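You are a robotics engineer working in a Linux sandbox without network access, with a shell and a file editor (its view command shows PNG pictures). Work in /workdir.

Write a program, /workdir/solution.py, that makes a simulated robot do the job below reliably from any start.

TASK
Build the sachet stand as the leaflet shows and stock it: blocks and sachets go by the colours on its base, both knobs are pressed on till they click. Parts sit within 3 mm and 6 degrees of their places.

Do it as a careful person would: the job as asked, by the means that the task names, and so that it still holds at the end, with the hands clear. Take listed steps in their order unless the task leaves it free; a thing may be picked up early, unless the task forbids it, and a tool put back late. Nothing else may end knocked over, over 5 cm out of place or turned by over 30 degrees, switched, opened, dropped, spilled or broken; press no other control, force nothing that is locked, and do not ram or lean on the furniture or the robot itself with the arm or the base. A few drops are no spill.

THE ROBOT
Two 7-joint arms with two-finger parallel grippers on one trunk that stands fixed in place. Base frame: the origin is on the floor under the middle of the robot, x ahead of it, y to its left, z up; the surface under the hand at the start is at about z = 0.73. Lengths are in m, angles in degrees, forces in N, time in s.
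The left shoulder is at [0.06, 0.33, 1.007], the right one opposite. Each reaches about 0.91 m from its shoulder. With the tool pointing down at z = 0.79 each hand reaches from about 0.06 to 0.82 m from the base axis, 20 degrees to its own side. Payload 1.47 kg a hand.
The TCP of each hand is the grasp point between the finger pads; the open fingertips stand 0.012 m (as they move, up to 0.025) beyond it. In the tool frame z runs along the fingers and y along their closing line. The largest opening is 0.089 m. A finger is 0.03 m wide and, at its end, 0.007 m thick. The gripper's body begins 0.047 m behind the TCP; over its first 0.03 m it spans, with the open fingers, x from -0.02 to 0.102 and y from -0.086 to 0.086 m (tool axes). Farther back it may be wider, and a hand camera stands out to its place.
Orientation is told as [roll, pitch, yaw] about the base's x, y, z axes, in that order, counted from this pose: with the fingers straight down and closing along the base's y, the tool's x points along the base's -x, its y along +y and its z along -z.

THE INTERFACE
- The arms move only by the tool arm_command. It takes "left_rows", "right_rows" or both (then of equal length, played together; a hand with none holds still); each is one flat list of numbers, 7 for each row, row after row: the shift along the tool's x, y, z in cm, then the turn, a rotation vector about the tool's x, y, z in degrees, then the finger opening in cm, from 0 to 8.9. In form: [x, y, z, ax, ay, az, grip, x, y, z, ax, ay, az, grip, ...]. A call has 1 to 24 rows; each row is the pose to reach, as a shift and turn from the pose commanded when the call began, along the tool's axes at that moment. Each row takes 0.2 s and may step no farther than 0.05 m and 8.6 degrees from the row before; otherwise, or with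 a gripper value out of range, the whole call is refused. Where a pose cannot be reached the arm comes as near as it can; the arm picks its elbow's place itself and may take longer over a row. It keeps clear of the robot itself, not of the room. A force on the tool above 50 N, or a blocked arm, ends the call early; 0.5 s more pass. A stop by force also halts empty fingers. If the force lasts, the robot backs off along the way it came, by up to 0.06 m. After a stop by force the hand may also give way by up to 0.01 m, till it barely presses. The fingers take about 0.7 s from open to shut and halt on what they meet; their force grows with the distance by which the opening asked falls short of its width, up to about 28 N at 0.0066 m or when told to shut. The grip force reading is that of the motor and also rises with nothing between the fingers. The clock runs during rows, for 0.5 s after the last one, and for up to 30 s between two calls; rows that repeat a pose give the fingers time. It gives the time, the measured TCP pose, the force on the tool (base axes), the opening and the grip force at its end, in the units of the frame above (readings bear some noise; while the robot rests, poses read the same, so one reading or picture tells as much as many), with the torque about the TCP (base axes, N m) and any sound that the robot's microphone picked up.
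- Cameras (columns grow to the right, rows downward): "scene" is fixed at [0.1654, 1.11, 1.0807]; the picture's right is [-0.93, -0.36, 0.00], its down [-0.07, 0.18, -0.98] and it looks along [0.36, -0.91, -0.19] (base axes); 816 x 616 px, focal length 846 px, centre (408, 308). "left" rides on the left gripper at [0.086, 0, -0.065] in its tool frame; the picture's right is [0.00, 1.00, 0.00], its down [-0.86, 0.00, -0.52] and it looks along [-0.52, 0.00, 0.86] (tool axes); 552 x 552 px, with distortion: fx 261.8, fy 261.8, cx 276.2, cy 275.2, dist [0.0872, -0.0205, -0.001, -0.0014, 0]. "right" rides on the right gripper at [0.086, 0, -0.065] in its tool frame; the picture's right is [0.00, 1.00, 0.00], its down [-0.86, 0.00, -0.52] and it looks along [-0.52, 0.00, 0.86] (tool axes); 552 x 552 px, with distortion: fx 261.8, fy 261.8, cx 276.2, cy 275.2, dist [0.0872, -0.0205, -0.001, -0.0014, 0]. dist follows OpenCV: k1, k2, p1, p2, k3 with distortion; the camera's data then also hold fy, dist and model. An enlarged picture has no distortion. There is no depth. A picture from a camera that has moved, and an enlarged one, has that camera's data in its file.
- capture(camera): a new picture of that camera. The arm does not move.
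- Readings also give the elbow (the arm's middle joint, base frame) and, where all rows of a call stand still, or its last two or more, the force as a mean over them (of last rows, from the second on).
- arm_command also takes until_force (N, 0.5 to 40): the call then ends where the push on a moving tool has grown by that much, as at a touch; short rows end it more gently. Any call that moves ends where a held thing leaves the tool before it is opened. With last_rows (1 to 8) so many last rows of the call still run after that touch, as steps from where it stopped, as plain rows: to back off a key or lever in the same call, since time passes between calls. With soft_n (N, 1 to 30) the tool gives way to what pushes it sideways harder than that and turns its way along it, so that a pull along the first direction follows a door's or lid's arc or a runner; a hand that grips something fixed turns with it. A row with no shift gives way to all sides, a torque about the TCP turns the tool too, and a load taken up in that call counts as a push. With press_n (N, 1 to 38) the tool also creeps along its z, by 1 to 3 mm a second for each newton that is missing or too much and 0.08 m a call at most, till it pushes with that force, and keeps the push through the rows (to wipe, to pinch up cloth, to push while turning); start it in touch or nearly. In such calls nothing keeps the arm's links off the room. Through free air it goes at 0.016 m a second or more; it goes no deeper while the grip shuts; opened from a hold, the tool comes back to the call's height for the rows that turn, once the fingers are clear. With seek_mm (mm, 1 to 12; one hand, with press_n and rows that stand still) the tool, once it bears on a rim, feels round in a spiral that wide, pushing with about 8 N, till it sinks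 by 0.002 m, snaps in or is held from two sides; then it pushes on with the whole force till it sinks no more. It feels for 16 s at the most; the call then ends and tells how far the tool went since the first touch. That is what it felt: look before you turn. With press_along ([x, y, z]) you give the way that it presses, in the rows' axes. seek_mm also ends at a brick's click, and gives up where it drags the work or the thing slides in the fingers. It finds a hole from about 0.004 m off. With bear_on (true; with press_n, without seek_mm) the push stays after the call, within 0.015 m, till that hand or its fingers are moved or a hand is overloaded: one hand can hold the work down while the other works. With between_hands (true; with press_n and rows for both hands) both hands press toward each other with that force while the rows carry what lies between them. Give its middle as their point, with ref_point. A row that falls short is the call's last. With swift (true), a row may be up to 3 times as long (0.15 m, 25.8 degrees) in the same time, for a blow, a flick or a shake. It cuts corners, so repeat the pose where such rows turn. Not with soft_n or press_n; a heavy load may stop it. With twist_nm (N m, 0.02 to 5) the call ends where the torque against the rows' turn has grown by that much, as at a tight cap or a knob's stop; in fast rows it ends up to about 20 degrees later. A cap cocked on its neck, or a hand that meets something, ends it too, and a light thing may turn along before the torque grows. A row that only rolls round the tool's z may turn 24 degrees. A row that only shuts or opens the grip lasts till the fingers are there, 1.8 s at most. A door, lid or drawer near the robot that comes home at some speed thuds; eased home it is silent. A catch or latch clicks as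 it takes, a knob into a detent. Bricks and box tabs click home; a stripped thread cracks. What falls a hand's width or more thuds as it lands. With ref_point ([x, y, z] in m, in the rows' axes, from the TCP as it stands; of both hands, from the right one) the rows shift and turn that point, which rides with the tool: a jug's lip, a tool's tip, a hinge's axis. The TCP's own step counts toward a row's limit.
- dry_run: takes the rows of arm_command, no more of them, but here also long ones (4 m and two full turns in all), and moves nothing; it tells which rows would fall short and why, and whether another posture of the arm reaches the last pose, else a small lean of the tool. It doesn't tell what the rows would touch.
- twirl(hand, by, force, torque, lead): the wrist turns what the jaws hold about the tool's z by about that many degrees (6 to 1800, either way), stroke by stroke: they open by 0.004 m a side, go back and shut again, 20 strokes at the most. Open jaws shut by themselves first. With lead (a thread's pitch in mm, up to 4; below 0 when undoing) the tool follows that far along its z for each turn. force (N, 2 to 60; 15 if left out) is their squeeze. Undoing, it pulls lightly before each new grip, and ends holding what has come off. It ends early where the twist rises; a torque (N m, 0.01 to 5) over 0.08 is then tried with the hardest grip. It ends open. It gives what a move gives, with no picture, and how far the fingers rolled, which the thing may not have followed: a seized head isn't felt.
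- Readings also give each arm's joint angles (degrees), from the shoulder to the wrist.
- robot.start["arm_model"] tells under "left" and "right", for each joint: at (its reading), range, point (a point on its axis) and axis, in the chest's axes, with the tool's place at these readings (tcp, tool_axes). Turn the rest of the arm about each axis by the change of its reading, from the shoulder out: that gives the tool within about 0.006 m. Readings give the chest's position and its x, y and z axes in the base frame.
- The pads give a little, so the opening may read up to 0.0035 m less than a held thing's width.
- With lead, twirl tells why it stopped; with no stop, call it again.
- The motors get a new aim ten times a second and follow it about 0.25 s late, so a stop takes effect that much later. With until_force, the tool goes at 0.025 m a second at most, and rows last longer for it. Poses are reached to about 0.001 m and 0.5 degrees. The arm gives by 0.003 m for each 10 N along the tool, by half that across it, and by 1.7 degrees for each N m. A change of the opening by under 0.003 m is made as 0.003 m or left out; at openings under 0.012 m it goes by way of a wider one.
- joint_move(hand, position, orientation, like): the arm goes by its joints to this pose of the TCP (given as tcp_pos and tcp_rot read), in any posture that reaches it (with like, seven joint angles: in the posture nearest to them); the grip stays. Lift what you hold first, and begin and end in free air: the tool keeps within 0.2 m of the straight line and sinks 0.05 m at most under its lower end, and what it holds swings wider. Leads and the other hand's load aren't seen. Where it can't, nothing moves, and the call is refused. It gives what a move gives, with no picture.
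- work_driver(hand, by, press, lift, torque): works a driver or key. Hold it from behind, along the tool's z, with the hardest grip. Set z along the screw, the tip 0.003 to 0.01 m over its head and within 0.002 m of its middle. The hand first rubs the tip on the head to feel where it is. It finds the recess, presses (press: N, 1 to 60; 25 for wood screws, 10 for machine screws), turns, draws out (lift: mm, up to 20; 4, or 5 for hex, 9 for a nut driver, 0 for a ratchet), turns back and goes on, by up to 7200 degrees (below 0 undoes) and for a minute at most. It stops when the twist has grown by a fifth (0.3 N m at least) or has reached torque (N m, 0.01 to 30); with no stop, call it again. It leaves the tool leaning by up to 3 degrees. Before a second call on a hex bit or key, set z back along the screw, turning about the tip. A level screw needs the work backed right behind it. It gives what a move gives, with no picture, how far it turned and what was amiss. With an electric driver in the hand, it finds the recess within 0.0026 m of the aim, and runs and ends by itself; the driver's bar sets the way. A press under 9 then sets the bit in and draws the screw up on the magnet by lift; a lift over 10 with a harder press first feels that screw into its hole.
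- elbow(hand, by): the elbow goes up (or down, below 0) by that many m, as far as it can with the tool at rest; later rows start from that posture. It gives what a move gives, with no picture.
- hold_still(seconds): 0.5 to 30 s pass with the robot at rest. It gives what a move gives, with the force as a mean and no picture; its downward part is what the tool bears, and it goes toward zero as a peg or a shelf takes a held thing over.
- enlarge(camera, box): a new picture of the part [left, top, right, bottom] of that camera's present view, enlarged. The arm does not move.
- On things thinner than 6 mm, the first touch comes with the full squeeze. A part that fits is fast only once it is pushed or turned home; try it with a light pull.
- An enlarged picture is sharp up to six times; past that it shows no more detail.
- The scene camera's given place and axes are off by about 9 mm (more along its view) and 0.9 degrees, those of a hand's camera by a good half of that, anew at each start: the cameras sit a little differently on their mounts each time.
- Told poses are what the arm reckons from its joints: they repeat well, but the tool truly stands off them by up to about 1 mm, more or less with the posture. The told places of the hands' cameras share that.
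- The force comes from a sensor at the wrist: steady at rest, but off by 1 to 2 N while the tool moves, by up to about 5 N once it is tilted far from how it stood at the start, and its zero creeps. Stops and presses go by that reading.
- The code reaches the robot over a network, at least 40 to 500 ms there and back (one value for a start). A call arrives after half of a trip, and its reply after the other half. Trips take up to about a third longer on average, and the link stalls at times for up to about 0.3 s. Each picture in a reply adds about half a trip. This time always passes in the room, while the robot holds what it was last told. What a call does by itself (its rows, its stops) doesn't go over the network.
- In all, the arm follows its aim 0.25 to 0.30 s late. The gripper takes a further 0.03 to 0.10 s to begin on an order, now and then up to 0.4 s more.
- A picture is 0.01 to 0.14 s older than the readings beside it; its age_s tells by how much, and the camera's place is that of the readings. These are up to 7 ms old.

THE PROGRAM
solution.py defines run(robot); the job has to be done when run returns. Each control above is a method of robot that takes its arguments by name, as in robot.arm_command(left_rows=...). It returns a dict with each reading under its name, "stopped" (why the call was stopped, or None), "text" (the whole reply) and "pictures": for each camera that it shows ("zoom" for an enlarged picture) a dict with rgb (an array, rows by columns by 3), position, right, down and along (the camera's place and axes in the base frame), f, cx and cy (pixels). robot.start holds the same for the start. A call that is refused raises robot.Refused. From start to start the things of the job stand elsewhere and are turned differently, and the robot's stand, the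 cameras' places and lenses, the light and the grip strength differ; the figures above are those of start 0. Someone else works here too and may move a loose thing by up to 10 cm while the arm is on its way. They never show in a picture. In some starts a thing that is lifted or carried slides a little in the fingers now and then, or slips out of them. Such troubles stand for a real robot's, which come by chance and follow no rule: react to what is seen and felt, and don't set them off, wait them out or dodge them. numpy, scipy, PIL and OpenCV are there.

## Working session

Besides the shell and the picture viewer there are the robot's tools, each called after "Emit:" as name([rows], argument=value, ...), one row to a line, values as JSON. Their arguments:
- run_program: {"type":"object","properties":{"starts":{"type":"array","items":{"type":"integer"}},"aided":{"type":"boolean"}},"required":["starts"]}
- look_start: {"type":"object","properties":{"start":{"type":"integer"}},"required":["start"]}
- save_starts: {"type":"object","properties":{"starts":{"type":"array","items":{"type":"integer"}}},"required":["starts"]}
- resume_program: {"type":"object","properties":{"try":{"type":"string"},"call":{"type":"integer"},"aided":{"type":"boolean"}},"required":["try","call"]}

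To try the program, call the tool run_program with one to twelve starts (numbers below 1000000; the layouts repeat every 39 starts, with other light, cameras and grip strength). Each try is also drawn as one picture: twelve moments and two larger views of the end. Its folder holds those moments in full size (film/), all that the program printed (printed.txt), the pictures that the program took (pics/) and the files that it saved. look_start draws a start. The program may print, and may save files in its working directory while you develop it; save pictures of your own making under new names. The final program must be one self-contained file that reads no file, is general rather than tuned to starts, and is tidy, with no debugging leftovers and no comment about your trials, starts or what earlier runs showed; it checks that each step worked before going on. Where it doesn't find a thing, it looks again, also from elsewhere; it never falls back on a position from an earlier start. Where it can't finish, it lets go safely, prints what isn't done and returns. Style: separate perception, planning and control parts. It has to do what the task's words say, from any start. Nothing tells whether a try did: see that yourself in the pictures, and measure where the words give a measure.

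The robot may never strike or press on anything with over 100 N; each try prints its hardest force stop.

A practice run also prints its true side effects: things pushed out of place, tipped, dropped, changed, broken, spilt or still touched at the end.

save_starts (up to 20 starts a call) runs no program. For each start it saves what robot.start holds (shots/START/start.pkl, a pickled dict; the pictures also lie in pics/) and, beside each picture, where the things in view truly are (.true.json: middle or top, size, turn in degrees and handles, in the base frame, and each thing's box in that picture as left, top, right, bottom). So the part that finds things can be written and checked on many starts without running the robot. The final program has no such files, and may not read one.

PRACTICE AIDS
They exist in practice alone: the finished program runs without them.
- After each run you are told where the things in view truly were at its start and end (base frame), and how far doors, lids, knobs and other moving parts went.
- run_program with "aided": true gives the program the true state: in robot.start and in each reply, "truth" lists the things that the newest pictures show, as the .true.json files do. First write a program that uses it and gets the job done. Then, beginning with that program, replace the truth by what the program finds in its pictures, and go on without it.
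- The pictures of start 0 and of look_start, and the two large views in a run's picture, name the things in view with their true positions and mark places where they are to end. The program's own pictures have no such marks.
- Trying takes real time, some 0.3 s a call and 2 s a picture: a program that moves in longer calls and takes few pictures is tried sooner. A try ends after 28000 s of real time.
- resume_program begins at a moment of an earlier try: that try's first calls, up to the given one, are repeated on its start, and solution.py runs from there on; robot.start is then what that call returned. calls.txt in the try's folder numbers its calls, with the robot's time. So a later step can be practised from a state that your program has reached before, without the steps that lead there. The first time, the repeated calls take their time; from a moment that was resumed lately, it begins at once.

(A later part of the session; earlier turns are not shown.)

```bash
cd /workdir && ls && wc -l src/* && cat dev/mk.sh && cat src/00_head* src/10_geometry* src/20_kit*
```

```text
dev
pics
py
runs
shots
show.py
show2.py
solution.py
src
start0
tmp
   11 src/00_head.py
  175 src/10_geometry.py
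  144 src/20_kit.py
  273 src/30_edges.py
  144 src/40_finding.py
  179 src/45_scene.py
  114 src/50_kinematics.py
  116 src/55_planning.py
  188 src/56_grasps.py
   74 src/58_leaflet.py
  163 src/70_control.py
  282 src/90_task.py
 1863 total
#!/bin/bash
# mk.sh [extra files]: assemble solution.py
cd /workdir
python3 - "$@" <<'P'
import glob,sys
fs=sorted(glob.glob('src/*.py'))+sys.argv[1:]
open('solution.py','w').write('\n\n\n'.join(open(f).read().strip('\n') for f in fs)+'\n')
P
"""Build the sachet stand as its leaflet shows, and stock it."""

import functools
import heapq
import itertools

import cv2
import numpy as np
from scipy import fft, ndimage
from scipy.spatial import ConvexHull
from scipy.spatial.transform import Rotation
# ----------------------------------------------------------------------------
# Geometry.  Lengths are in millimetres, angles in degrees, poses are 4x4.
# ----------------------------------------------------------------------------

UP = np.array([0.0, 0.0, 1.0])


def pose(xyz=(0, 0, 0), yaw=0.0, pitch=0.0, roll=0.0):
    T = np.eye(4)
    T[:3, :3] = Rotation.from_euler("xyz", [roll, pitch, yaw], degrees=True).as_matrix()
    T[:3, 3] = xyz
    return T


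def shift(x=0.0, y=0.0, z=0.0):
    T = np.eye(4)
    T[:3, 3] = x, y, z
    return T


def twist(v):
    """The pose made of a shift v[:3] and a rotation vector v[3:]."""
    T = shift(*v[:3])
    T[:3, :3] = cv2.Rodrigues(np.radians(np.asarray(v[3:], float)))[0]
    return T


def untwist(T):
    return np.r_[T[:3, 3], Rotation.from_matrix(T[:3, :3]).as_rotvec(degrees=True)]


def inv(T):
    out = np.eye(4)
    out[:3, :3] = T[:3, :3].T
    out[:3, 3] = -T[:3, :3].T @ T[:3, 3]
    return out


def apply(T, points):
    return np.asarray(points, float) @ T[:3, :3].T + T[:3, 3]


def gap(A, B):
    """Distance and angle between two poses."""
    v = untwist(inv(A) @ B)
    return np.linalg.norm(v[:3]), np.linalg.norm(v[3:])


def blend(A, B, s):
    return A @ twist(s * untwist(inv(A) @ B))


def raised(T, height):
    return shift(z=height) @ T


def heading(T):
    return np.degrees(np.arctan2(T[1, 0], T[0, 0]))


def lean(T):
    return np.degrees(np.arccos(np.clip(T[2, 2], -1, 1)))


def upright(T, pivot):
    """The pose without its lean, turned about the point that high on the part."""
    return pose(apply(T, pivot * UP), heading(T)) @ shift(z=-pivot)


def wrap(angle, period=360.0):
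    return (angle + period / 2) % period - period / 2


def unit(v):
    v = np.asarray(v, float)
    return v / np.maximum(np.linalg.norm(v, axis=-1, keepdims=True), 1e-12)


def box(x0, x1, y0, y1, z0, z1):
    return np.array(list(itertools.product((x0, x1), (y0, y1), (z0, z1))), float)


def loop(corners):
    corners = np.asarray(corners, float)
    return list(zip(corners, np.roll(corners, -1, axis=0)))


def rectangle(x, y, half_x, half_y, z):
    return np.array([(x + a * half_x, y + b * half_y, z) for a, b in ((1, 1), (-1, 1), (-1, -1), (1, -1))])


def circle(x, y, radius, z, n=20):
    a = np.arange(n) * 2 * np.pi / n
    return np.c_[x + radius * np.cos(a), y + radius * np.sin(a), np.full(n, z)]


def frustum_edges(top, bottom):
    return loop(top) + loop(bottom) + list(zip(top, bottom))


def sample(edges, step):
    """Evenly spaced points on the edges, and the edges' directions there."""
    points, tangents = [np.zeros((0, 3))], [np.zeros((0, 3))]
    for a, b in edges:
        n = max(1, int(round(np.linalg.norm(b - a) / step)))
        points.append(a + (np.arange(n)[:, None] + 0.5) / n * (b - a))
        tangents.append(np.tile(unit(b - a), (n, 1)))
    return np.vstack(points), np.vstack(tangents)


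def creases(hull):
    for k, (corners, beside) in enumerate(zip(hull.simplices, hull.neighbors)):
        for j in range(3):
            if beside[j] > k and hull.equations[k, :3] @ hull.equations[beside[j], :3] < 0.9999:
                yield hull.points[corners[j - 1]], hull.points[corners[j - 2]]


class Shape:
    """A rigid part: convex solids, which hide and collide, and edges, which show in pictures."""

    def __init__(self, solids, edges=(), step=3.0):
        hulls = [ConvexHull(np.asarray(s, float)) for s in solids]
        faces = [np.unique(h.equations.round(6), axis=0) for h in hulls]
        most = max(len(f) for f in faces)
        self.planes = np.array([f[np.arange(most) % len(f)] for f in faces])
        self.corners = np.vstack([h.points[h.vertices] for h in hulls])
        self.low, self.high = self.corners.min(0), self.corners.max(0)
        self.middle, self.radius = (self.low + self.high) / 2, np.linalg.norm(self.high - self.low) / 2
        self.wire = np.vstack([self.corners, sample([e for h in hulls for e in creases(h)], 5.0)[0]])
        self.points, self.tangents = sample(edges, step)

    def outline(self, eye):
        """Edge points and their directions as seen from eye (all in the part's frame)."""
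        return self.points, self.tangents

    def heights(self, points):
        return (points @ self.planes[..., :3].reshape(-1, 3).T).reshape(-1, *self.planes.shape[:2]) + self.planes[..., 3]

    def distance(self, points):
        """How far points lie outside the part (at least); negative inside."""
        return self.heights(points).max(2).min(1)

    def nearest(self, points, limit):
        """The least of these distances, or limit if that is less."""
        near = ((points > self.low - limit) & (points < self.high + limit)).all(1)
        return min(limit, self.distance(points[near]).min()) if near.any() else limit

    def hides(self, points, eye, margin):
        """Which points the part, grown by margin, hides from eye."""
        off_line = np.linalg.norm(np.cross(unit(points - eye), self.middle - eye), axis=1)
        hidden = off_line < self.radius + 2 * abs(margin)
        a = self.heights(points[hidden]) - margin
        slope = self.heights(eye[None]) - margin - a
        t = -a / np.where(np.abs(slope) < 1e-9, 1e-9, slope)
        enter = np.where(slope <= -1e-9, t, 0.0).max(2).clip(0, None)
        leave = np.where(slope > -1e-9, t, 1.0).min(2).clip(None, 1)
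        hidden[hidden] = (leave > enter).any(1)
        return hidden


class Turned(Shape):
    """A cylinder with a bevelled top; where its sides show depends on the eye."""

    def __init__(self, radius, shoulder, crown, height):
        rings = [(radius, 0), (radius, shoulder), (crown, height)]
        super().__init__([np.vstack([circle(0, 0, r, z, 24) for r, z in rings])],
                         loop(circle(0, 0, radius, 0, 48)) + loop(circle(0, 0, crown, height, 48)))
        self.girth, self.levels = radius, np.linspace(1, shoulder - 1, 12)

    def outline(self, eye):
        towards = np.arctan2(eye[1], eye[0])
        aside = np.arccos(self.girth / max(np.hypot(*eye[:2]), self.girth))
        sides = [(self.girth * np.cos(a), self.girth * np.sin(a), z)
                 for a in (towards - aside, towards + aside) for z in self.levels]
        return np.vstack([self.points, sides]), np.vstack([self.tangents, np.tile(UP, (len(sides), 1))])
# ----------------------------------------------------------------------------
# The kit and the gripper.  Each part's frame lies in the middle of its foot, x along it, z up.
# ----------------------------------------------------------------------------

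TABLE = 730.0
FULLY_OPEN = 88.8
BEVEL = 0.13
CAMERA = pose((86, 0, -65), yaw=90, roll=-31.13)

# Logarithms of red and of blue against green, and of the brightness against the table's.
TINTS = {"red": (0.95, -0.03, -0.5), "green": (-0.62, -0.57, -0.3), "blue": (-0.35, 0.53, -0.4),
         "walnut": (0.22, -0.18, -0.75), "oak": (0.13, -0.28, -0.1), "grey": (-0.04, 0.05, -0.7),
         "black": (-0.02, 0.04, -1.2), "paper": (-0.02, 0.0, 0.0)}
COLOURS = ("red", "green", "blue")


def slab(half_x, half_y, height, openings=(), step=3.0):
    """A cuboid with rectangular openings (x, y, half_x, half_y) in its top."""
    x, y = half_x - BEVEL, half_y - BEVEL
    edges = frustum_edges(rectangle(0, 0, x, y, height), rectangle(0, 0, x, y, 3 * BEVEL))
    edges += [edge for opening in openings for edge in loop(rectangle(*opening, height))]
    return Shape([box(-half_x, half_x, -half_y, half_y, 0, height)], edges, step)


def plate(thickness, half_outline, pieces, step=2.5):
    """A symmetric upright plate, from the right half of its outline and convex pieces that fill it."""
    def face(corners, side):
        return np.array([(x, side * thickness / 2, z) for x, z in corners], float)

    outline = mirrored(half_outline)
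    return Shape([np.vstack([face(p, 1), face(p, -1)]) for p in pieces],
                 frustum_edges(face(outline, 1), face(outline, -1)), step)


def mirrored(half):
    return [*half, *((-x, z) for x, z in half[::-1])]


def both_sides(piece):
    return [piece, [(-x, z) for x, z in piece]]


def sachet_shape():
    def sheet(half_x, y, z0, z1):
        return np.array([(half_x, y, z0), (half_x, y, z1), (-half_x, y, z1), (-half_x, y, z0)])

    rim = sheet(32.5, 0, 0, 82)
    seals = [edge for y in (-0.6, 0.6) for edge in loop(sheet(29.7, y, 3.7, 77.1))]
    return Shape([np.vstack([rim, box(-16, 16, -3.2, 3.2, 20, 58)])], loop(rim) + seals, 2.0)


def board_shape():
    half = [(28.4, 0), (30, 2.5), (30, 10), (55, 10), (55, 58.5), (53.5, 60), (47, 60), (45.5, 57),
            (45.5, 30), (38.5, 30), (38.5, 57), (18, 135), (7, 135), (7, 159.5), (5.3, 162)]
    return plate(6, half, [mirrored([*half[:2], (30, 20)]), mirrored([(55, 10), (55, 30)]),
                           mirrored([(38.5, 10), *half[10:12]]), mirrored([(7, 100), *half[13:]]),
                           *both_sides([*half[3:8], (45.5, 10)])])


def rail_shape():
    half = [(99.8, 0), (101.5, 2.5), (101.5, 20), (108.5, 20), (108.5, 2.5), (110.2, 0), (125, 0), (125, 36), (121, 40)]
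    return plate(6, half, [mirrored([*half[:2], (101.5, 40)]), mirrored([(125, 20), *half[7:]]),
                           *both_sides([*half[4:8], (108.5, 36)])])


def sign_shape():
    half = [(43.5, 0), (45, 3), (45, 43), (41, 47)]
    return plate(4, half, [mirrored(half)], 2.0)


class Kind:
    """A sort of part.

    grips:  for each line that the fingers may close along: its direction, the part's width on it,
            how far aside and how deep they may bite, and where it is centred if not in the part's middle
    entry:  how far above its seat the part first meets the stand
    feel:   how widely to feel for the opening there, along and across, if the part bears on the rim
    slack:  how far it can shift and turn once it is seated
    marks:  points of its surface that are lighter than their images in the part turned upside down
    """

    def __init__(self, name, shape, tint=None, grips=(), entry=0.0, feel=(1, 1), turns=(0, 180),
                 slack=(0.5, 0.5, 0.1, 0.1, 0.1, 0.6), marks=()):
        self.name, self.shape, self.tint, self.grips = name, shape, tint, grips
        self.entry, self.feel, self.turns, self.slack = entry, np.array(feel), turns, slack
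        self.marks = np.array(marks, float).reshape(-1, 3)


POCKETS = (-66, 0, 66)
POCKET_FLOOR = 11.0
ALONG, ACROSS = (1.0, 0.0, 0.0), (0.0, 1.0, 0.0)

BASE = Kind("base", slab(125, 56, 16, [(x, 0, 26.75, 37.75) for x in POCKETS]
                         + [(x, 0, 3.4, 30.4) for x in (-105, 105)]), "walnut")
PLATE_RACK = Kind("rack of boards", slab(132.3, 72, 15, step=4), "grey")
SACHET_RACK = Kind("rack of sachets", slab(102.2, 37, 30, [(34 * (k - 2.5), 0, 7.4, 34) for k in range(6)]), "grey")
BLOCK = Kind("block", slab(37, 26, 36, [(0, y, 34, 7.4) for y in (-13.5, 13.5)], 2.0), None,
             [(ACROSS, 52, (0, 10, 20, 34), (14, 20, 26)), (ALONG, 74, (0, 10, 22), (14, 20, 26)),
              (UP, 36, (0, 20, 34), (14, 26))], 5)
SACHET = Kind("sachet", sachet_shape(), None,
              [(ACROSS, 6.4, (0, 12, 24), (23, 28)), (ALONG, 65, (0, 12, 24), (2, 3.5, 7, 12)),
               (UP, 82, (0, 16), (2, 3.5, 7, 12))], 32, (1.5, 0),
              marks=list(itertools.product((-21, -18, 18, 21), (-4.5, 4.5), (47, 50, 53))))
BOARD = Kind("end board", board_shape(), "oak",
             [(ACROSS, 6, (0, 12, 24, 36), (30, 40, 52)), (ALONG, 14, (0, 5, 10), (3.5, 5, 9, 14)),
              (ALONG, 60, (15,), (3.5, 5, 9)), (UP, 50, (51, 58), (3.5, 5, 9), 35)], 10, (0.3, 1),
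             slack=(0.3, 0.3, 0.1, 0.6, 0.1, 0.4))
RAIL = Kind("side rail", rail_shape(), "oak",
            [(ACROSS, 6, (0, 33), (9, 14)), (ACROSS, 6, range(72, 128, 4), (16, 24, 32)),
             (UP, 40, (0, 25, 50, 80), (3.5, 5, 9, 14))], 50)
BAR = Kind("top bar", slab(125, 15, 12, [(0, 0, 45.5, 2.45), (-105, 0, 3.55, 7.7), (105, 0, 3.55, 7.7)], 2.0), "oak",
           [(ACROSS, 30, (0, 16, 32, 64), (10.5, 8.5)), (UP, 12, (0, 32, 64), (14, 22))], 27, (1, 0.5),
           slack=(0.7, 0.6, 0.3, 0.5, 0.1, 0.3))
KNOB = Kind("knob", Turned(13, 17, 11, 21), "walnut",
            [((np.cos(a), np.sin(a), 0.0), 26, (0, 4, 8, 11), (8, 11, 14, 17)) for a in np.radians(range(0, 180, 30))],
            15, (1.5, 1.5), range(0, 360, 30), marks=circle(0, 0, 4, 21.5, 8))
SIGN = Kind("sign", sign_shape(), "black",
            [(ACROSS, 4, (0, 12, 24, 36), (18, 26)), (UP, 47, (0, 14, 28), (2, 3, 7, 12))], 8, (0.3, 1),
            marks=list(itertools.product(range(-22, 23, 2), (-2.5, 2.5), (35, 38))))

PLATE_SLOTS = [(SIGN, shift(0, -57, 5)), (BOARD, shift(-68, -19, 5)), (BOARD, shift(68, -19, 5)),
               (RAIL, shift(0, 19, 5)), (RAIL, shift(0, 57, 5))]
SACHET_SLOTS = [pose((34 * (k - 2.5), 0, 4), 90) for k in range(6)]


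def fingertip(opening):
    """How far the fingertips stand beyond the TCP."""
    return np.sqrt(55 ** 2 - (opening / 2 - 8) ** 2) - 30


@functools.lru_cache(maxsize=None)
def gripper_shape(opening, pads=True, camera=True):
    h, t = opening / 2, fingertip(opening)
    elbow_y, elbow_z = np.interp(opening, (0, 50, 89), (53, 72, 86)), np.interp(opening, (0, 50, 89), (-42, -54, -70))
    link = [(h + 3, t - 46), (h + 14, t - 37), (h + 18, t - 43), (elbow_y, elbow_z + 4), (50, -85), (30, -50)]
    solids = [box(-32, 32, -52, 52, -130, -44), box(-48, 48, -50, 50, -290, -130), box(-62, -30, -20, 20, -122, -78)]
    for side in (1, -1):
        solids.append(np.array([(x, side * y, z) for y, z in link for x in (-13, 13)]))
        solids.append(box(-8.5, 8.5, side * (h + 7), side * (h + 13), t - 40, t - 10))
        if pads:
            solids.append(box(-15.3, 15.3, side * h, side * (h + 7), t - 45, t))
    if camera:
        solids.append(np.vstack([box(68, 106, -17, 17, -92, -47), box(30, 35, -8, 8, -130, -115)]))
    return Shape(solids)
```

```bash
cd /workdir && cat src/30_edges* src/40_finding*
```

```text
# ----------------------------------------------------------------------------
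# Perception, part 1: cameras, and fitting the parts' edges to pictures.
# ----------------------------------------------------------------------------

FIXED = (0,) * 6


class Frame:
    """A pose within its parent.  A fit may move it from its prior by about its spread."""

    def __init__(self, T=None, parent=None, spread=FIXED):
        self.T, self.parent = np.eye(4) if T is None else T.copy(), parent
        self.loosen(spread)

    def loosen(self, spread):
        self.prior, self.spread = self.T.copy(), np.array(spread, float)

    @property
    def world(self):
        return self.T if self.parent is None else self.parent.world @ self.T

    @property
    def chain(self):
        return [self] + ([] if self.parent is None else self.parent.chain)

    def attach(self, parent, world=None):
        world = self.world if world is None else world
        self.T, self.parent = world.copy() if parent is None else inv(parent.world) @ world, parent


class Body(Frame):
    """A shape at a pose.  A fit seeks its edges, unless it only stands in the way."""

    def __init__(self, shape, T, parent=None):
        super().__init__(T, parent)
        self.shape, self.sought = shape, False
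        self.seen = self.matched = 0

    @property
    def support(self):
        return self.matched / max(self.seen, 1)

    @property
    def corners(self):
        return apply(self.world, self.shape.corners)

    @property
    def middle(self):
        return apply(self.world, self.shape.middle)


class View:
    """A picture and its camera: the told place, corrected for the mount and for the drift of the arm."""

    def __init__(self, picture, mount, drift=None):
        self.rgb = np.ascontiguousarray(picture["rgb"])
        self.size = np.array(self.rgb.shape[1::-1])
        self.focal = np.array([picture["f"], picture.get("fy", picture["f"])], float)
        self.centre = np.array([picture["cx"], picture["cy"]]) - 0.5
        self.dist = np.asarray(picture.get("dist", np.zeros(5)), float)
        camera = shift(*(1000 * np.asarray(picture["position"])))
        axes = np.array([picture["right"], picture["down"], picture["along"]]).T
        camera[:3, :3] = Rotation.from_matrix(axes).as_matrix()
        self.told, self.mount, self.drift, self.screens = camera @ inv(CAMERA), mount, drift or Frame(), []
        self.tone = cv2.GaussianBlur(np.log(self.rgb.astype(np.float32) + 14), (0, 0), 0.8)
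        self.grain = 1.5 * float(np.median(np.abs(np.diff(self.tone, axis=1)).mean(2))) + 0.001

    @property
    def tool(self):
        return self.told @ self.drift.T

    @property
    def T(self):
        return self.tool @ CAMERA @ self.mount.T

    def pixels(self, local):
        """Pixels of points given in the camera's frame; far outside the picture where they are out of sight."""
        n = local[..., :2] / np.maximum(local[..., 2:], 1.0)
        r2 = (n ** 2).sum(-1, keepdims=True)
        k1, k2, p1, p2, k3 = self.dist
        skew = 2 * n * (n @ [p2, p1])[..., None] + r2 * [p2, p1]
        bent = n * (1 + r2 * (k1 + r2 * (k2 + r2 * k3))) + skew
        return np.where(r2 < 3.5, bent, n * 10) * self.focal + self.centre

    def project(self, points):
        return self.pixels(apply(inv(self.T), points))

    def rays(self, pixels):
        K = np.array([[self.focal[0], 0, self.centre[0]], [0, self.focal[1], self.centre[1]], [0, 0, 1]])
        n = cv2.undistortPoints(np.asarray(pixels, float).reshape(-1, 1, 2), K, self.dist)[:, 0]
        return np.c_[n, np.ones(len(n))] @ self.T[:3, :3].T

    def on_level(self, pixels, z):
        rays, eye = self.rays(pixels), self.T[:3, 3]
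        return eye + rays * ((z - eye[2]) / rays[:, 2:])

    def inside(self, pixels, border=2):
        return ((pixels > border) & (pixels < self.size - 1 - border)).all(-1)

    def shows(self, points, bodies=()):
        """Which points are in the picture, hidden neither by the grippers nor by the bodies."""
        shown = self.inside(self.project(points))
        eye = self.T[:3, 3]
        for other in [*bodies, *self.screens]:
            back = inv(other.world)
            margin = -0.25 if other.sought else 1.0
            shown[shown] = ~other.shape.hides(apply(back, points[shown]), apply(back, eye), margin)
        return shown


def lookup(image, pixels):
    """Interpolated values of the image at an (a, b, 2) array of pixels."""
    return cv2.remap(image, pixels.astype(np.float32), None, cv2.INTER_LINEAR, borderMode=cv2.BORDER_REPLICATE)


class Trace:
    """The edge points of one body in one view, and the steps of tone found across them."""

    def __init__(self, view, body, points, tangents, reach):
        self.view, self.body = view, body
        relative = inv(view.T) @ body.world
        local = apply(relative, points)
        pixels = view.pixels(local)
        along = view.pixels(apply(relative, points + 0.5 * tangents)) - pixels
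        zoom = view.focal[0] / np.maximum(local[:, 2], 1.0)
        keep = np.linalg.norm(along, axis=1) > 0.12 * zoom
        self.points, self.origin, self.zoom = points[keep], pixels[keep], zoom[keep]
        self.count = len(self.points)
        if not self.count:
            return
        along = unit(along[keep])
        self.normals = np.c_[-along[:, 1], along[:, 0]]
        self.half = int(np.clip(reach * np.median(self.zoom), 3, 80)) + 3
        across = np.arange(-self.half - 1, self.half + 2)
        lines = self.origin[:, None] + across[:, None] * self.normals[:, None]
        tone = np.mean([lookup(view.tone, lines + s * along[:, None]) for s in (-3, -1.5, 0, 1.5, 3)], axis=0)
        slope = np.sqrt((((tone[:, 2:] - tone[:, :-2]) / 2) ** 2).mean(2)) * view.inside(lines[:, 1:-1], 1)
        left, middle, right = slope[:, :-2], slope[:, 1:-1], slope[:, 2:]
        peak = np.where((middle > left) & (middle >= right), middle, 0)
        best = np.argsort(-peak, axis=1)[:, :8]
        left, middle, right, peak = (np.take_along_axis(a, best, 1) for a in (left, middle, right, peak))
        self.steps = best + 1 - self.half + (right - left) / np.maximum(4 * middle - 2 * left - 2 * right, 1e-9)
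        near = ndimage.maximum_filter1d(slope, 9, axis=1)[:, 1:-1]
        contrast = (peak / np.maximum(np.take_along_axis(near, best, 1), 1e-9)) ** 0.7
        excess = np.clip(peak - 1.2 * view.grain, 0, None)
        self.strength = contrast * excess / (excess + 2.0 * view.grain + 0.004)

    def offsets(self):
        """Where the edge points now fall along their search lines, and how that changes with each frame."""
        view, camera = self.view, self.view.T
        local = apply(inv(camera) @ self.body.world, self.points)
        pixels = view.pixels(local)
        g = np.stack([((view.pixels(local + 0.01 * e) - pixels) * self.normals).sum(1) / 0.01
                      for e in np.eye(3)], axis=1)
        slopes = {}
        for frame, T, sign in [(view.mount, camera, -1), (view.drift, view.tool, -1),
                               *((frame, frame.world, 1) for frame in self.body.chain)]:
            back = inv(T) @ camera
            own = sign * g @ back[:3, :3].T
            slopes[frame] = slopes.get(frame, 0) + np.c_[own, np.radians(np.cross(apply(back, local), own))]
        return ((pixels - self.origin) * self.normals).sum(1), slopes

    def match(self, offsets, width):
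        """The way from each point to its most likely step of tone, in pixels, and the trust in that."""
        ways = self.steps - offsets[:, None]
        trust = self.strength * np.exp(-0.5 * (ways / self.width(width)[:, None]) ** 2)
        best = trust.argmax(1)[:, None]
        return np.take_along_axis(ways, best, 1)[:, 0], np.take_along_axis(trust, best, 1)[:, 0]

    def width(self, millimetres):
        return np.hypot(millimetres * self.zoom, 0.6)

    def scores(self, moves, width):
        """How well the edges would fit if the points were moved by each row of moves (pixels)."""
        line = np.arange(-2 * self.half, 2 * self.half + 1) / 2
        table = (self.strength[:, :, None] * np.exp(
            -0.5 * ((self.steps[:, :, None] - line) / self.width(width)[:, None, None]) ** 2)).max(1)
        table[:, [0, -1]] = 0
        index = np.clip(np.rint(2 * moves + 2 * self.half).astype(np.int32), 0, len(line) - 1)
        return table[np.arange(self.count), index].sum(1)


def trace_all(views, bodies, reach, carrier=None):
    """The traces of the sought bodies, or only those that move with the frame carrier."""
    traces = []
    for view in views:
        sought = [b for b in bodies if b.sought and carrier in (None, view.drift, *b.chain)]
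        if not sought:
            continue
        outlines = [b.shape.outline(apply(inv(b.world), view.T[:3, 3])) for b in sought]
        shown = view.shows(np.vstack([apply(b.world, o[0]) for b, o in zip(sought, outlines)]), bodies)
        parts = np.split(shown, np.cumsum([len(o[0]) for o in outlines])[:-1])
        traces += [Trace(view, b, o[0][keep], o[1][keep], reach)
                   for b, o, keep in zip(sought, outlines, parts) if keep.any()]
    return [t for t in traces if t.count]


def hunt(views, bodies, frame, spans, rounds=3, pull=0.01, draws=2500):
    """Search widely for the frame's pose, within spans (shifts and turns about its own axes)."""
    spans, back = np.array(spans, float), inv(frame.world)
    radius = max((np.linalg.norm(apply(back, b.corners), axis=1).mean() for b in bodies if frame in b.chain), default=0)
    size = max(spans[:3].max(), np.radians(spans[3:].max()) * radius)
    traces = trace_all(views, bodies, 1.6 * size, frame)
    if not traces:
        return
    slopes = [t.offsets()[1][frame] for t in traces]
    random = np.random.default_rng(0)
    leaders, scale = np.zeros((1, 6)), 1.0
    for _ in range(rounds):
        tries = leaders[random.integers(len(leaders), size=draws)] + scale * spans * random.uniform(-1, 1, (draws, 6))
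        tries = np.vstack([leaders, tries.clip(-spans, spans)])
        width = max(0.12 * scale * size, 0.25)
        score = sum(t.scores(tries @ s.T, width) for t, s in zip(traces, slopes))
        score = score * (1 - pull * ((tries / np.maximum(spans, 1e-9)) ** 2).sum(1))
        leaders = tries[np.argsort(-score)[:draws // 150]]
        scale *= 0.35
    frame.T = frame.T @ twist(leaders[0])


def hunt_from(views, bodies, frame, starts, spans):
    """Search from each of the starts and keep the best pose: the present one, unless another is clearly better."""
    results = []
    for k, T in enumerate([frame.T, *starts]):
        frame.T = T.copy()
        if k:
            hunt(views, bodies, frame, spans, 2)
        if not any(max(gap(frame.T, other)) < 0.7 for _, other in results):
            frame.prior = frame.T.copy()
            results.append((refine(views, bodies, (0.6, 0.3), frame) * (1.0 if k else 1.04), frame.T))
    frame.T = max(results, key=lambda r: r[0])[1]
    frame.prior = frame.T.copy()


def refine(views, bodies, widths=(0.8, 0.4, 0.2), only=None):
    """Adjust the loose frames together, or only one, till the edges lie on the steps of tone.  Returns how well."""
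    frames = [*(f for b in bodies if b.sought for f in b.chain), *(v.mount for v in views), *(v.drift for v in views)]
    frames = [f for f in dict.fromkeys(frames) if f.spread.any() and only in (None, f)]
    columns = {f: 6 * k + np.arange(6) for k, f in enumerate(frames)}
    stiffness = np.concatenate([1 / np.maximum(f.spread, 1e-4) ** 2 for f in frames] + [np.zeros(0)])
    for width in widths:
        traces = trace_all(views, bodies, 3 * width, only)
        for _ in range(3 if frames else 0):
            H = np.diag(stiffness)
            g = -stiffness * np.concatenate([untwist(inv(f.prior) @ f.T) for f in frames])
            for trace in traces:
                offsets, slopes = trace.offsets()
                ways, trust = trace.match(offsets, width)
                loose = [f for f in slopes if f in columns]
                if loose:
                    J, index = np.hstack([slopes[f] for f in loose]), np.concatenate([columns[f] for f in loose])
                    weighted = J.T * (trust / (2 * trace.width(width)) ** 2)
                    H[np.ix_(index, index)] += weighted @ J
                    g[index] += weighted @ ways
            step = np.linalg.solve(H, g)
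            for frame in frames:
                frame.T = frame.T @ twist(step[columns[frame]])
    for body in bodies:
        body.seen = body.matched = 0
    total = 0.0
    for trace in traces:
        trust = trace.match(trace.offsets()[0], 0.3)[1]
        trace.body.seen += trace.count
        trace.body.matched += int((trust > 0.2).sum())
        total += trust.sum()
    return total / (sum(t.count for t in traces) + 30)


def prepare(bodies, spreads):
    """Set up a fit: the frames in spreads are loose, and what rides on them shows its edges."""
    for frame in dict.fromkeys([*spreads, *(f for b in bodies for f in b.chain)]):
        frame.loosen(spreads.get(frame, FIXED))
    for body in bodies:
        body.sought = any(f in spreads for f in body.chain)
# ----------------------------------------------------------------------------
# Perception, part 2: finding parts on the table, and telling their colours.
# ----------------------------------------------------------------------------

CELL = 2.0
GRID = np.stack(np.meshgrid(np.arange(260, 1020, CELL), np.arange(-560, 560, CELL), indexing="ij"), axis=-1)


class Thing(Body):
    """A part of the kit, where it is believed to be."""

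    def __init__(self, kind, T, parent=None, colour=None):
        super().__init__(kind.shape, T, parent)
        self.kind, self.colour, self.home = kind, colour, None

    def __str__(self):
        return f"{self.colour} {self.kind.name}" if self.colour else self.kind.name


def tint_of(tone, table=0.0):
    return np.stack([tone[..., 0] - tone[..., 1], tone[..., 2] - tone[..., 1], tone[..., 1] - table], axis=-1)


def likeness(tint, name):
    """How much the tints look like the named one, from 0 to 1."""
    leeway = (0.35, 0.3, 1.5) if name in COLOURS else (0.14, 0.14, 0.5)
    return np.exp(-0.5 * (((tint - TINTS[name]) / leeway) ** 2).sum(-1))


def colour_at(views, points, bodies):
    """The kit colour that most of the visible points show, or None."""
    votes = np.zeros(len(COLOURS))
    for view in views:
        shown = points[view.shows(points, bodies)]
        if len(shown):
            tint = tint_of(lookup(view.tone, view.project(shown)[None])[0])[:, :2]
            keys = np.array([TINTS[c][:2] for c in COLOURS])
            votes += ((unit(tint) @ unit(keys).T > 0.9) & (tint @ unit(keys).T > 0.35)).sum(0)
    return COLOURS[votes.argmax()] if votes.max() >= 5 and votes.max() > 0.7 * votes.sum() else None


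def level(height):
    return np.dstack([GRID, np.full(GRID.shape[:2], TABLE + height)])


def cells_shown(view, height, bodies=()):
    coarse = level(height)[::4, ::4]
    shown = view.shows(coarse.reshape(-1, 3), bodies).reshape(coarse.shape[:2])
    return ndimage.binary_erosion(shown).repeat(4, 0).repeat(4, 1)


class Layer:
    """A picture laid flat on one level above the table, with the directions of its edges."""

    def __init__(self, view, height):
        self.shown = cells_shown(view, height)
        tone = lookup(view.tone, view.project(level(height)))
        wood = self.shown & (tone[..., 1] - tone[..., 2] > 0.15) & (tone[..., 0] > tone[..., 1] - 0.05)
        self.tint = tint_of(tone, np.median(tone[wood, 1]) if wood.any() else 4.7)
        on_table = ndimage.uniform_filter(wood.astype(float), 90) > 0.15 * ndimage.uniform_filter(self.shown * 1.0, 90)
        self.wood = wood
        self.shown &= on_table | (height == 0)
        slope = np.gradient(tone, axis=0) + 1j * np.gradient(tone, axis=1)
        doubled = (slope ** 2).mean(2)
        size = np.abs(doubled) + 1e-9
        self.edges = (doubled / size * np.sqrt(size) / (np.sqrt(size) + 0.04) * self.shown).astype(np.complex64)

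    def fit(self, points, tangents, yaws):
        """For each cell, how well the edges fit there at the best of the yaws, and that yaw."""
        size = [fft.next_fast_len(n + 70) for n in self.edges.shape]
        spectrum = fft.fft2(ndimage.gaussian_filter(self.edges, 0.7), size)
        lengthwise = np.abs(tangents[:, 0]) > np.abs(tangents[:, 1])
        weights = 1 / np.sqrt(np.where(lengthwise, lengthwise.sum(), (~lengthwise).sum()))
        weights /= weights.sum()
        best, which = np.full(self.edges.shape, -1.0), np.zeros(self.edges.shape)
        for yaw in yaws:
            turn = np.exp(1j * np.radians(yaw))
            at, way = (points @ [1, 1j, 0]) * turn / CELL, (tangents @ [1, 1j, 0]) * turn
            template = np.zeros(size, np.complex64)
            np.add.at(template, (np.rint(at.real).astype(int), np.rint(at.imag).astype(int)), -weights * way ** 2)
            score = fft.ifft2(spectrum * fft.fft2(template).conj()).real[:best.shape[0], :best.shape[1]]
            which[score > best] = yaw
            best = np.maximum(best, score)
        return best, which


def sightings(view, kind, rest, tints, count=3):
    """The likeliest poses of a part that lies on the table like rest, as (score, pose, tint)."""
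    top = apply(rest, kind.shape.corners)[:, 2].max()
    points, tangents = kind.shape.outline(apply(inv(rest), 1e4 * UP))
    points, tangents = apply(rest, points), tangents @ rest[:3, :3].T
    uppermost = (np.abs(tangents[:, 2]) < 0.2) & (points[:, 2] > top - 1)
    points, tangents = points[uppermost], tangents[uppermost]
    reach = np.linalg.norm(points[:, :2], axis=1).max()
    period = 180 if lean(rest) < 1 else 360
    yaws = [0] if kind is KNOB and lean(rest) < 1 else np.arange(0, period, np.degrees(5 / reach))
    layer = Layer(view, top)
    fit, yaw = layer.fit(points, tangents, yaws)
    found = []
    for tint in tints:
        paint = ndimage.gaussian_filter(likeness(layer.tint, tint), np.ptp(points[:, :2], axis=0).min() / CELL / 4)
        score = fit * (0.15 + paint)
        for _ in range(count):
            cell = np.unravel_index(score.argmax(), score.shape)
            found.append((score[cell], pose((*GRID[cell], TABLE), yaw[cell]) @ rest, tint))
            score[np.linalg.norm(GRID - GRID[cell], axis=-1) < 15] = 0
    return found


def bare_table(views, things):
    """The cells of the table on which nothing stands but the known things."""
    shown = strange = 0
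    for view in views:
        layer = Layer(view, 0)
        behind = ndimage.binary_dilation(layer.shown & ~cells_shown(view, 0, things), iterations=4)
        shown = shown + layer.shown
        strange = strange + (layer.shown & ~behind & ~(layer.wood & (likeness(layer.tint, "oak") > 0.2)))
    bare = ndimage.median_filter(strange < 0.4 * shown, 3)
    bare[:int(np.median(bare.argmax(0)[np.abs(GRID[0, :, 1]) < 300]))] = False
    return bare


def find_leaflet(views, base):
    """The room that the leaning leaflet behind the base takes up, or None if it does not show."""
    paper = np.zeros(GRID.shape[:2], bool)
    for view in views:
        layer = Layer(view, 0)
        paper |= layer.shown & (likeness(layer.tint, "paper") > 0.45) & (layer.tint[..., 2] > -0.12 - layer.tint[..., 1])
    paper &= GRID[..., 0] > base.T[0, 3] + 60
    labels, count = ndimage.label(ndimage.binary_opening(paper, np.ones((3, 3))))
    sizes = ndimage.sum(paper, labels, range(1, count + 1))
    patch = np.isin(labels, 1 + np.flatnonzero(sizes > 600)) & (np.abs(GRID[..., 1] - base.T[1, 3]) < 380)
    columns = np.flatnonzero(patch.any(0))
    if len(columns) < 30:
        return None
    x, y = GRID[patch.argmax(0)[columns], columns].T
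    slopes = np.radians(np.arange(-25, 25.1, 1))
    ahead = x * np.cos(slopes)[:, None] + y * np.sin(slopes)[:, None]
    foot = np.percentile(ahead, 8, axis=1)
    best = (np.abs(ahead - foot[:, None]) < 4).sum(1).argmax()
    T = pose((0, 0, TABLE), np.degrees(slopes[best])) @ shift(foot[best])
    side = apply(inv(T), np.c_[x, y, x])[:, 1]
    wedge = [(a, b, z) for a, z in ((0, 0), (0, 6), (165, 260), (260, 260), (260, 0)) for b in (side.min() - 15, side.max() + 15)]
    return Body(Shape([wedge]), T)
```

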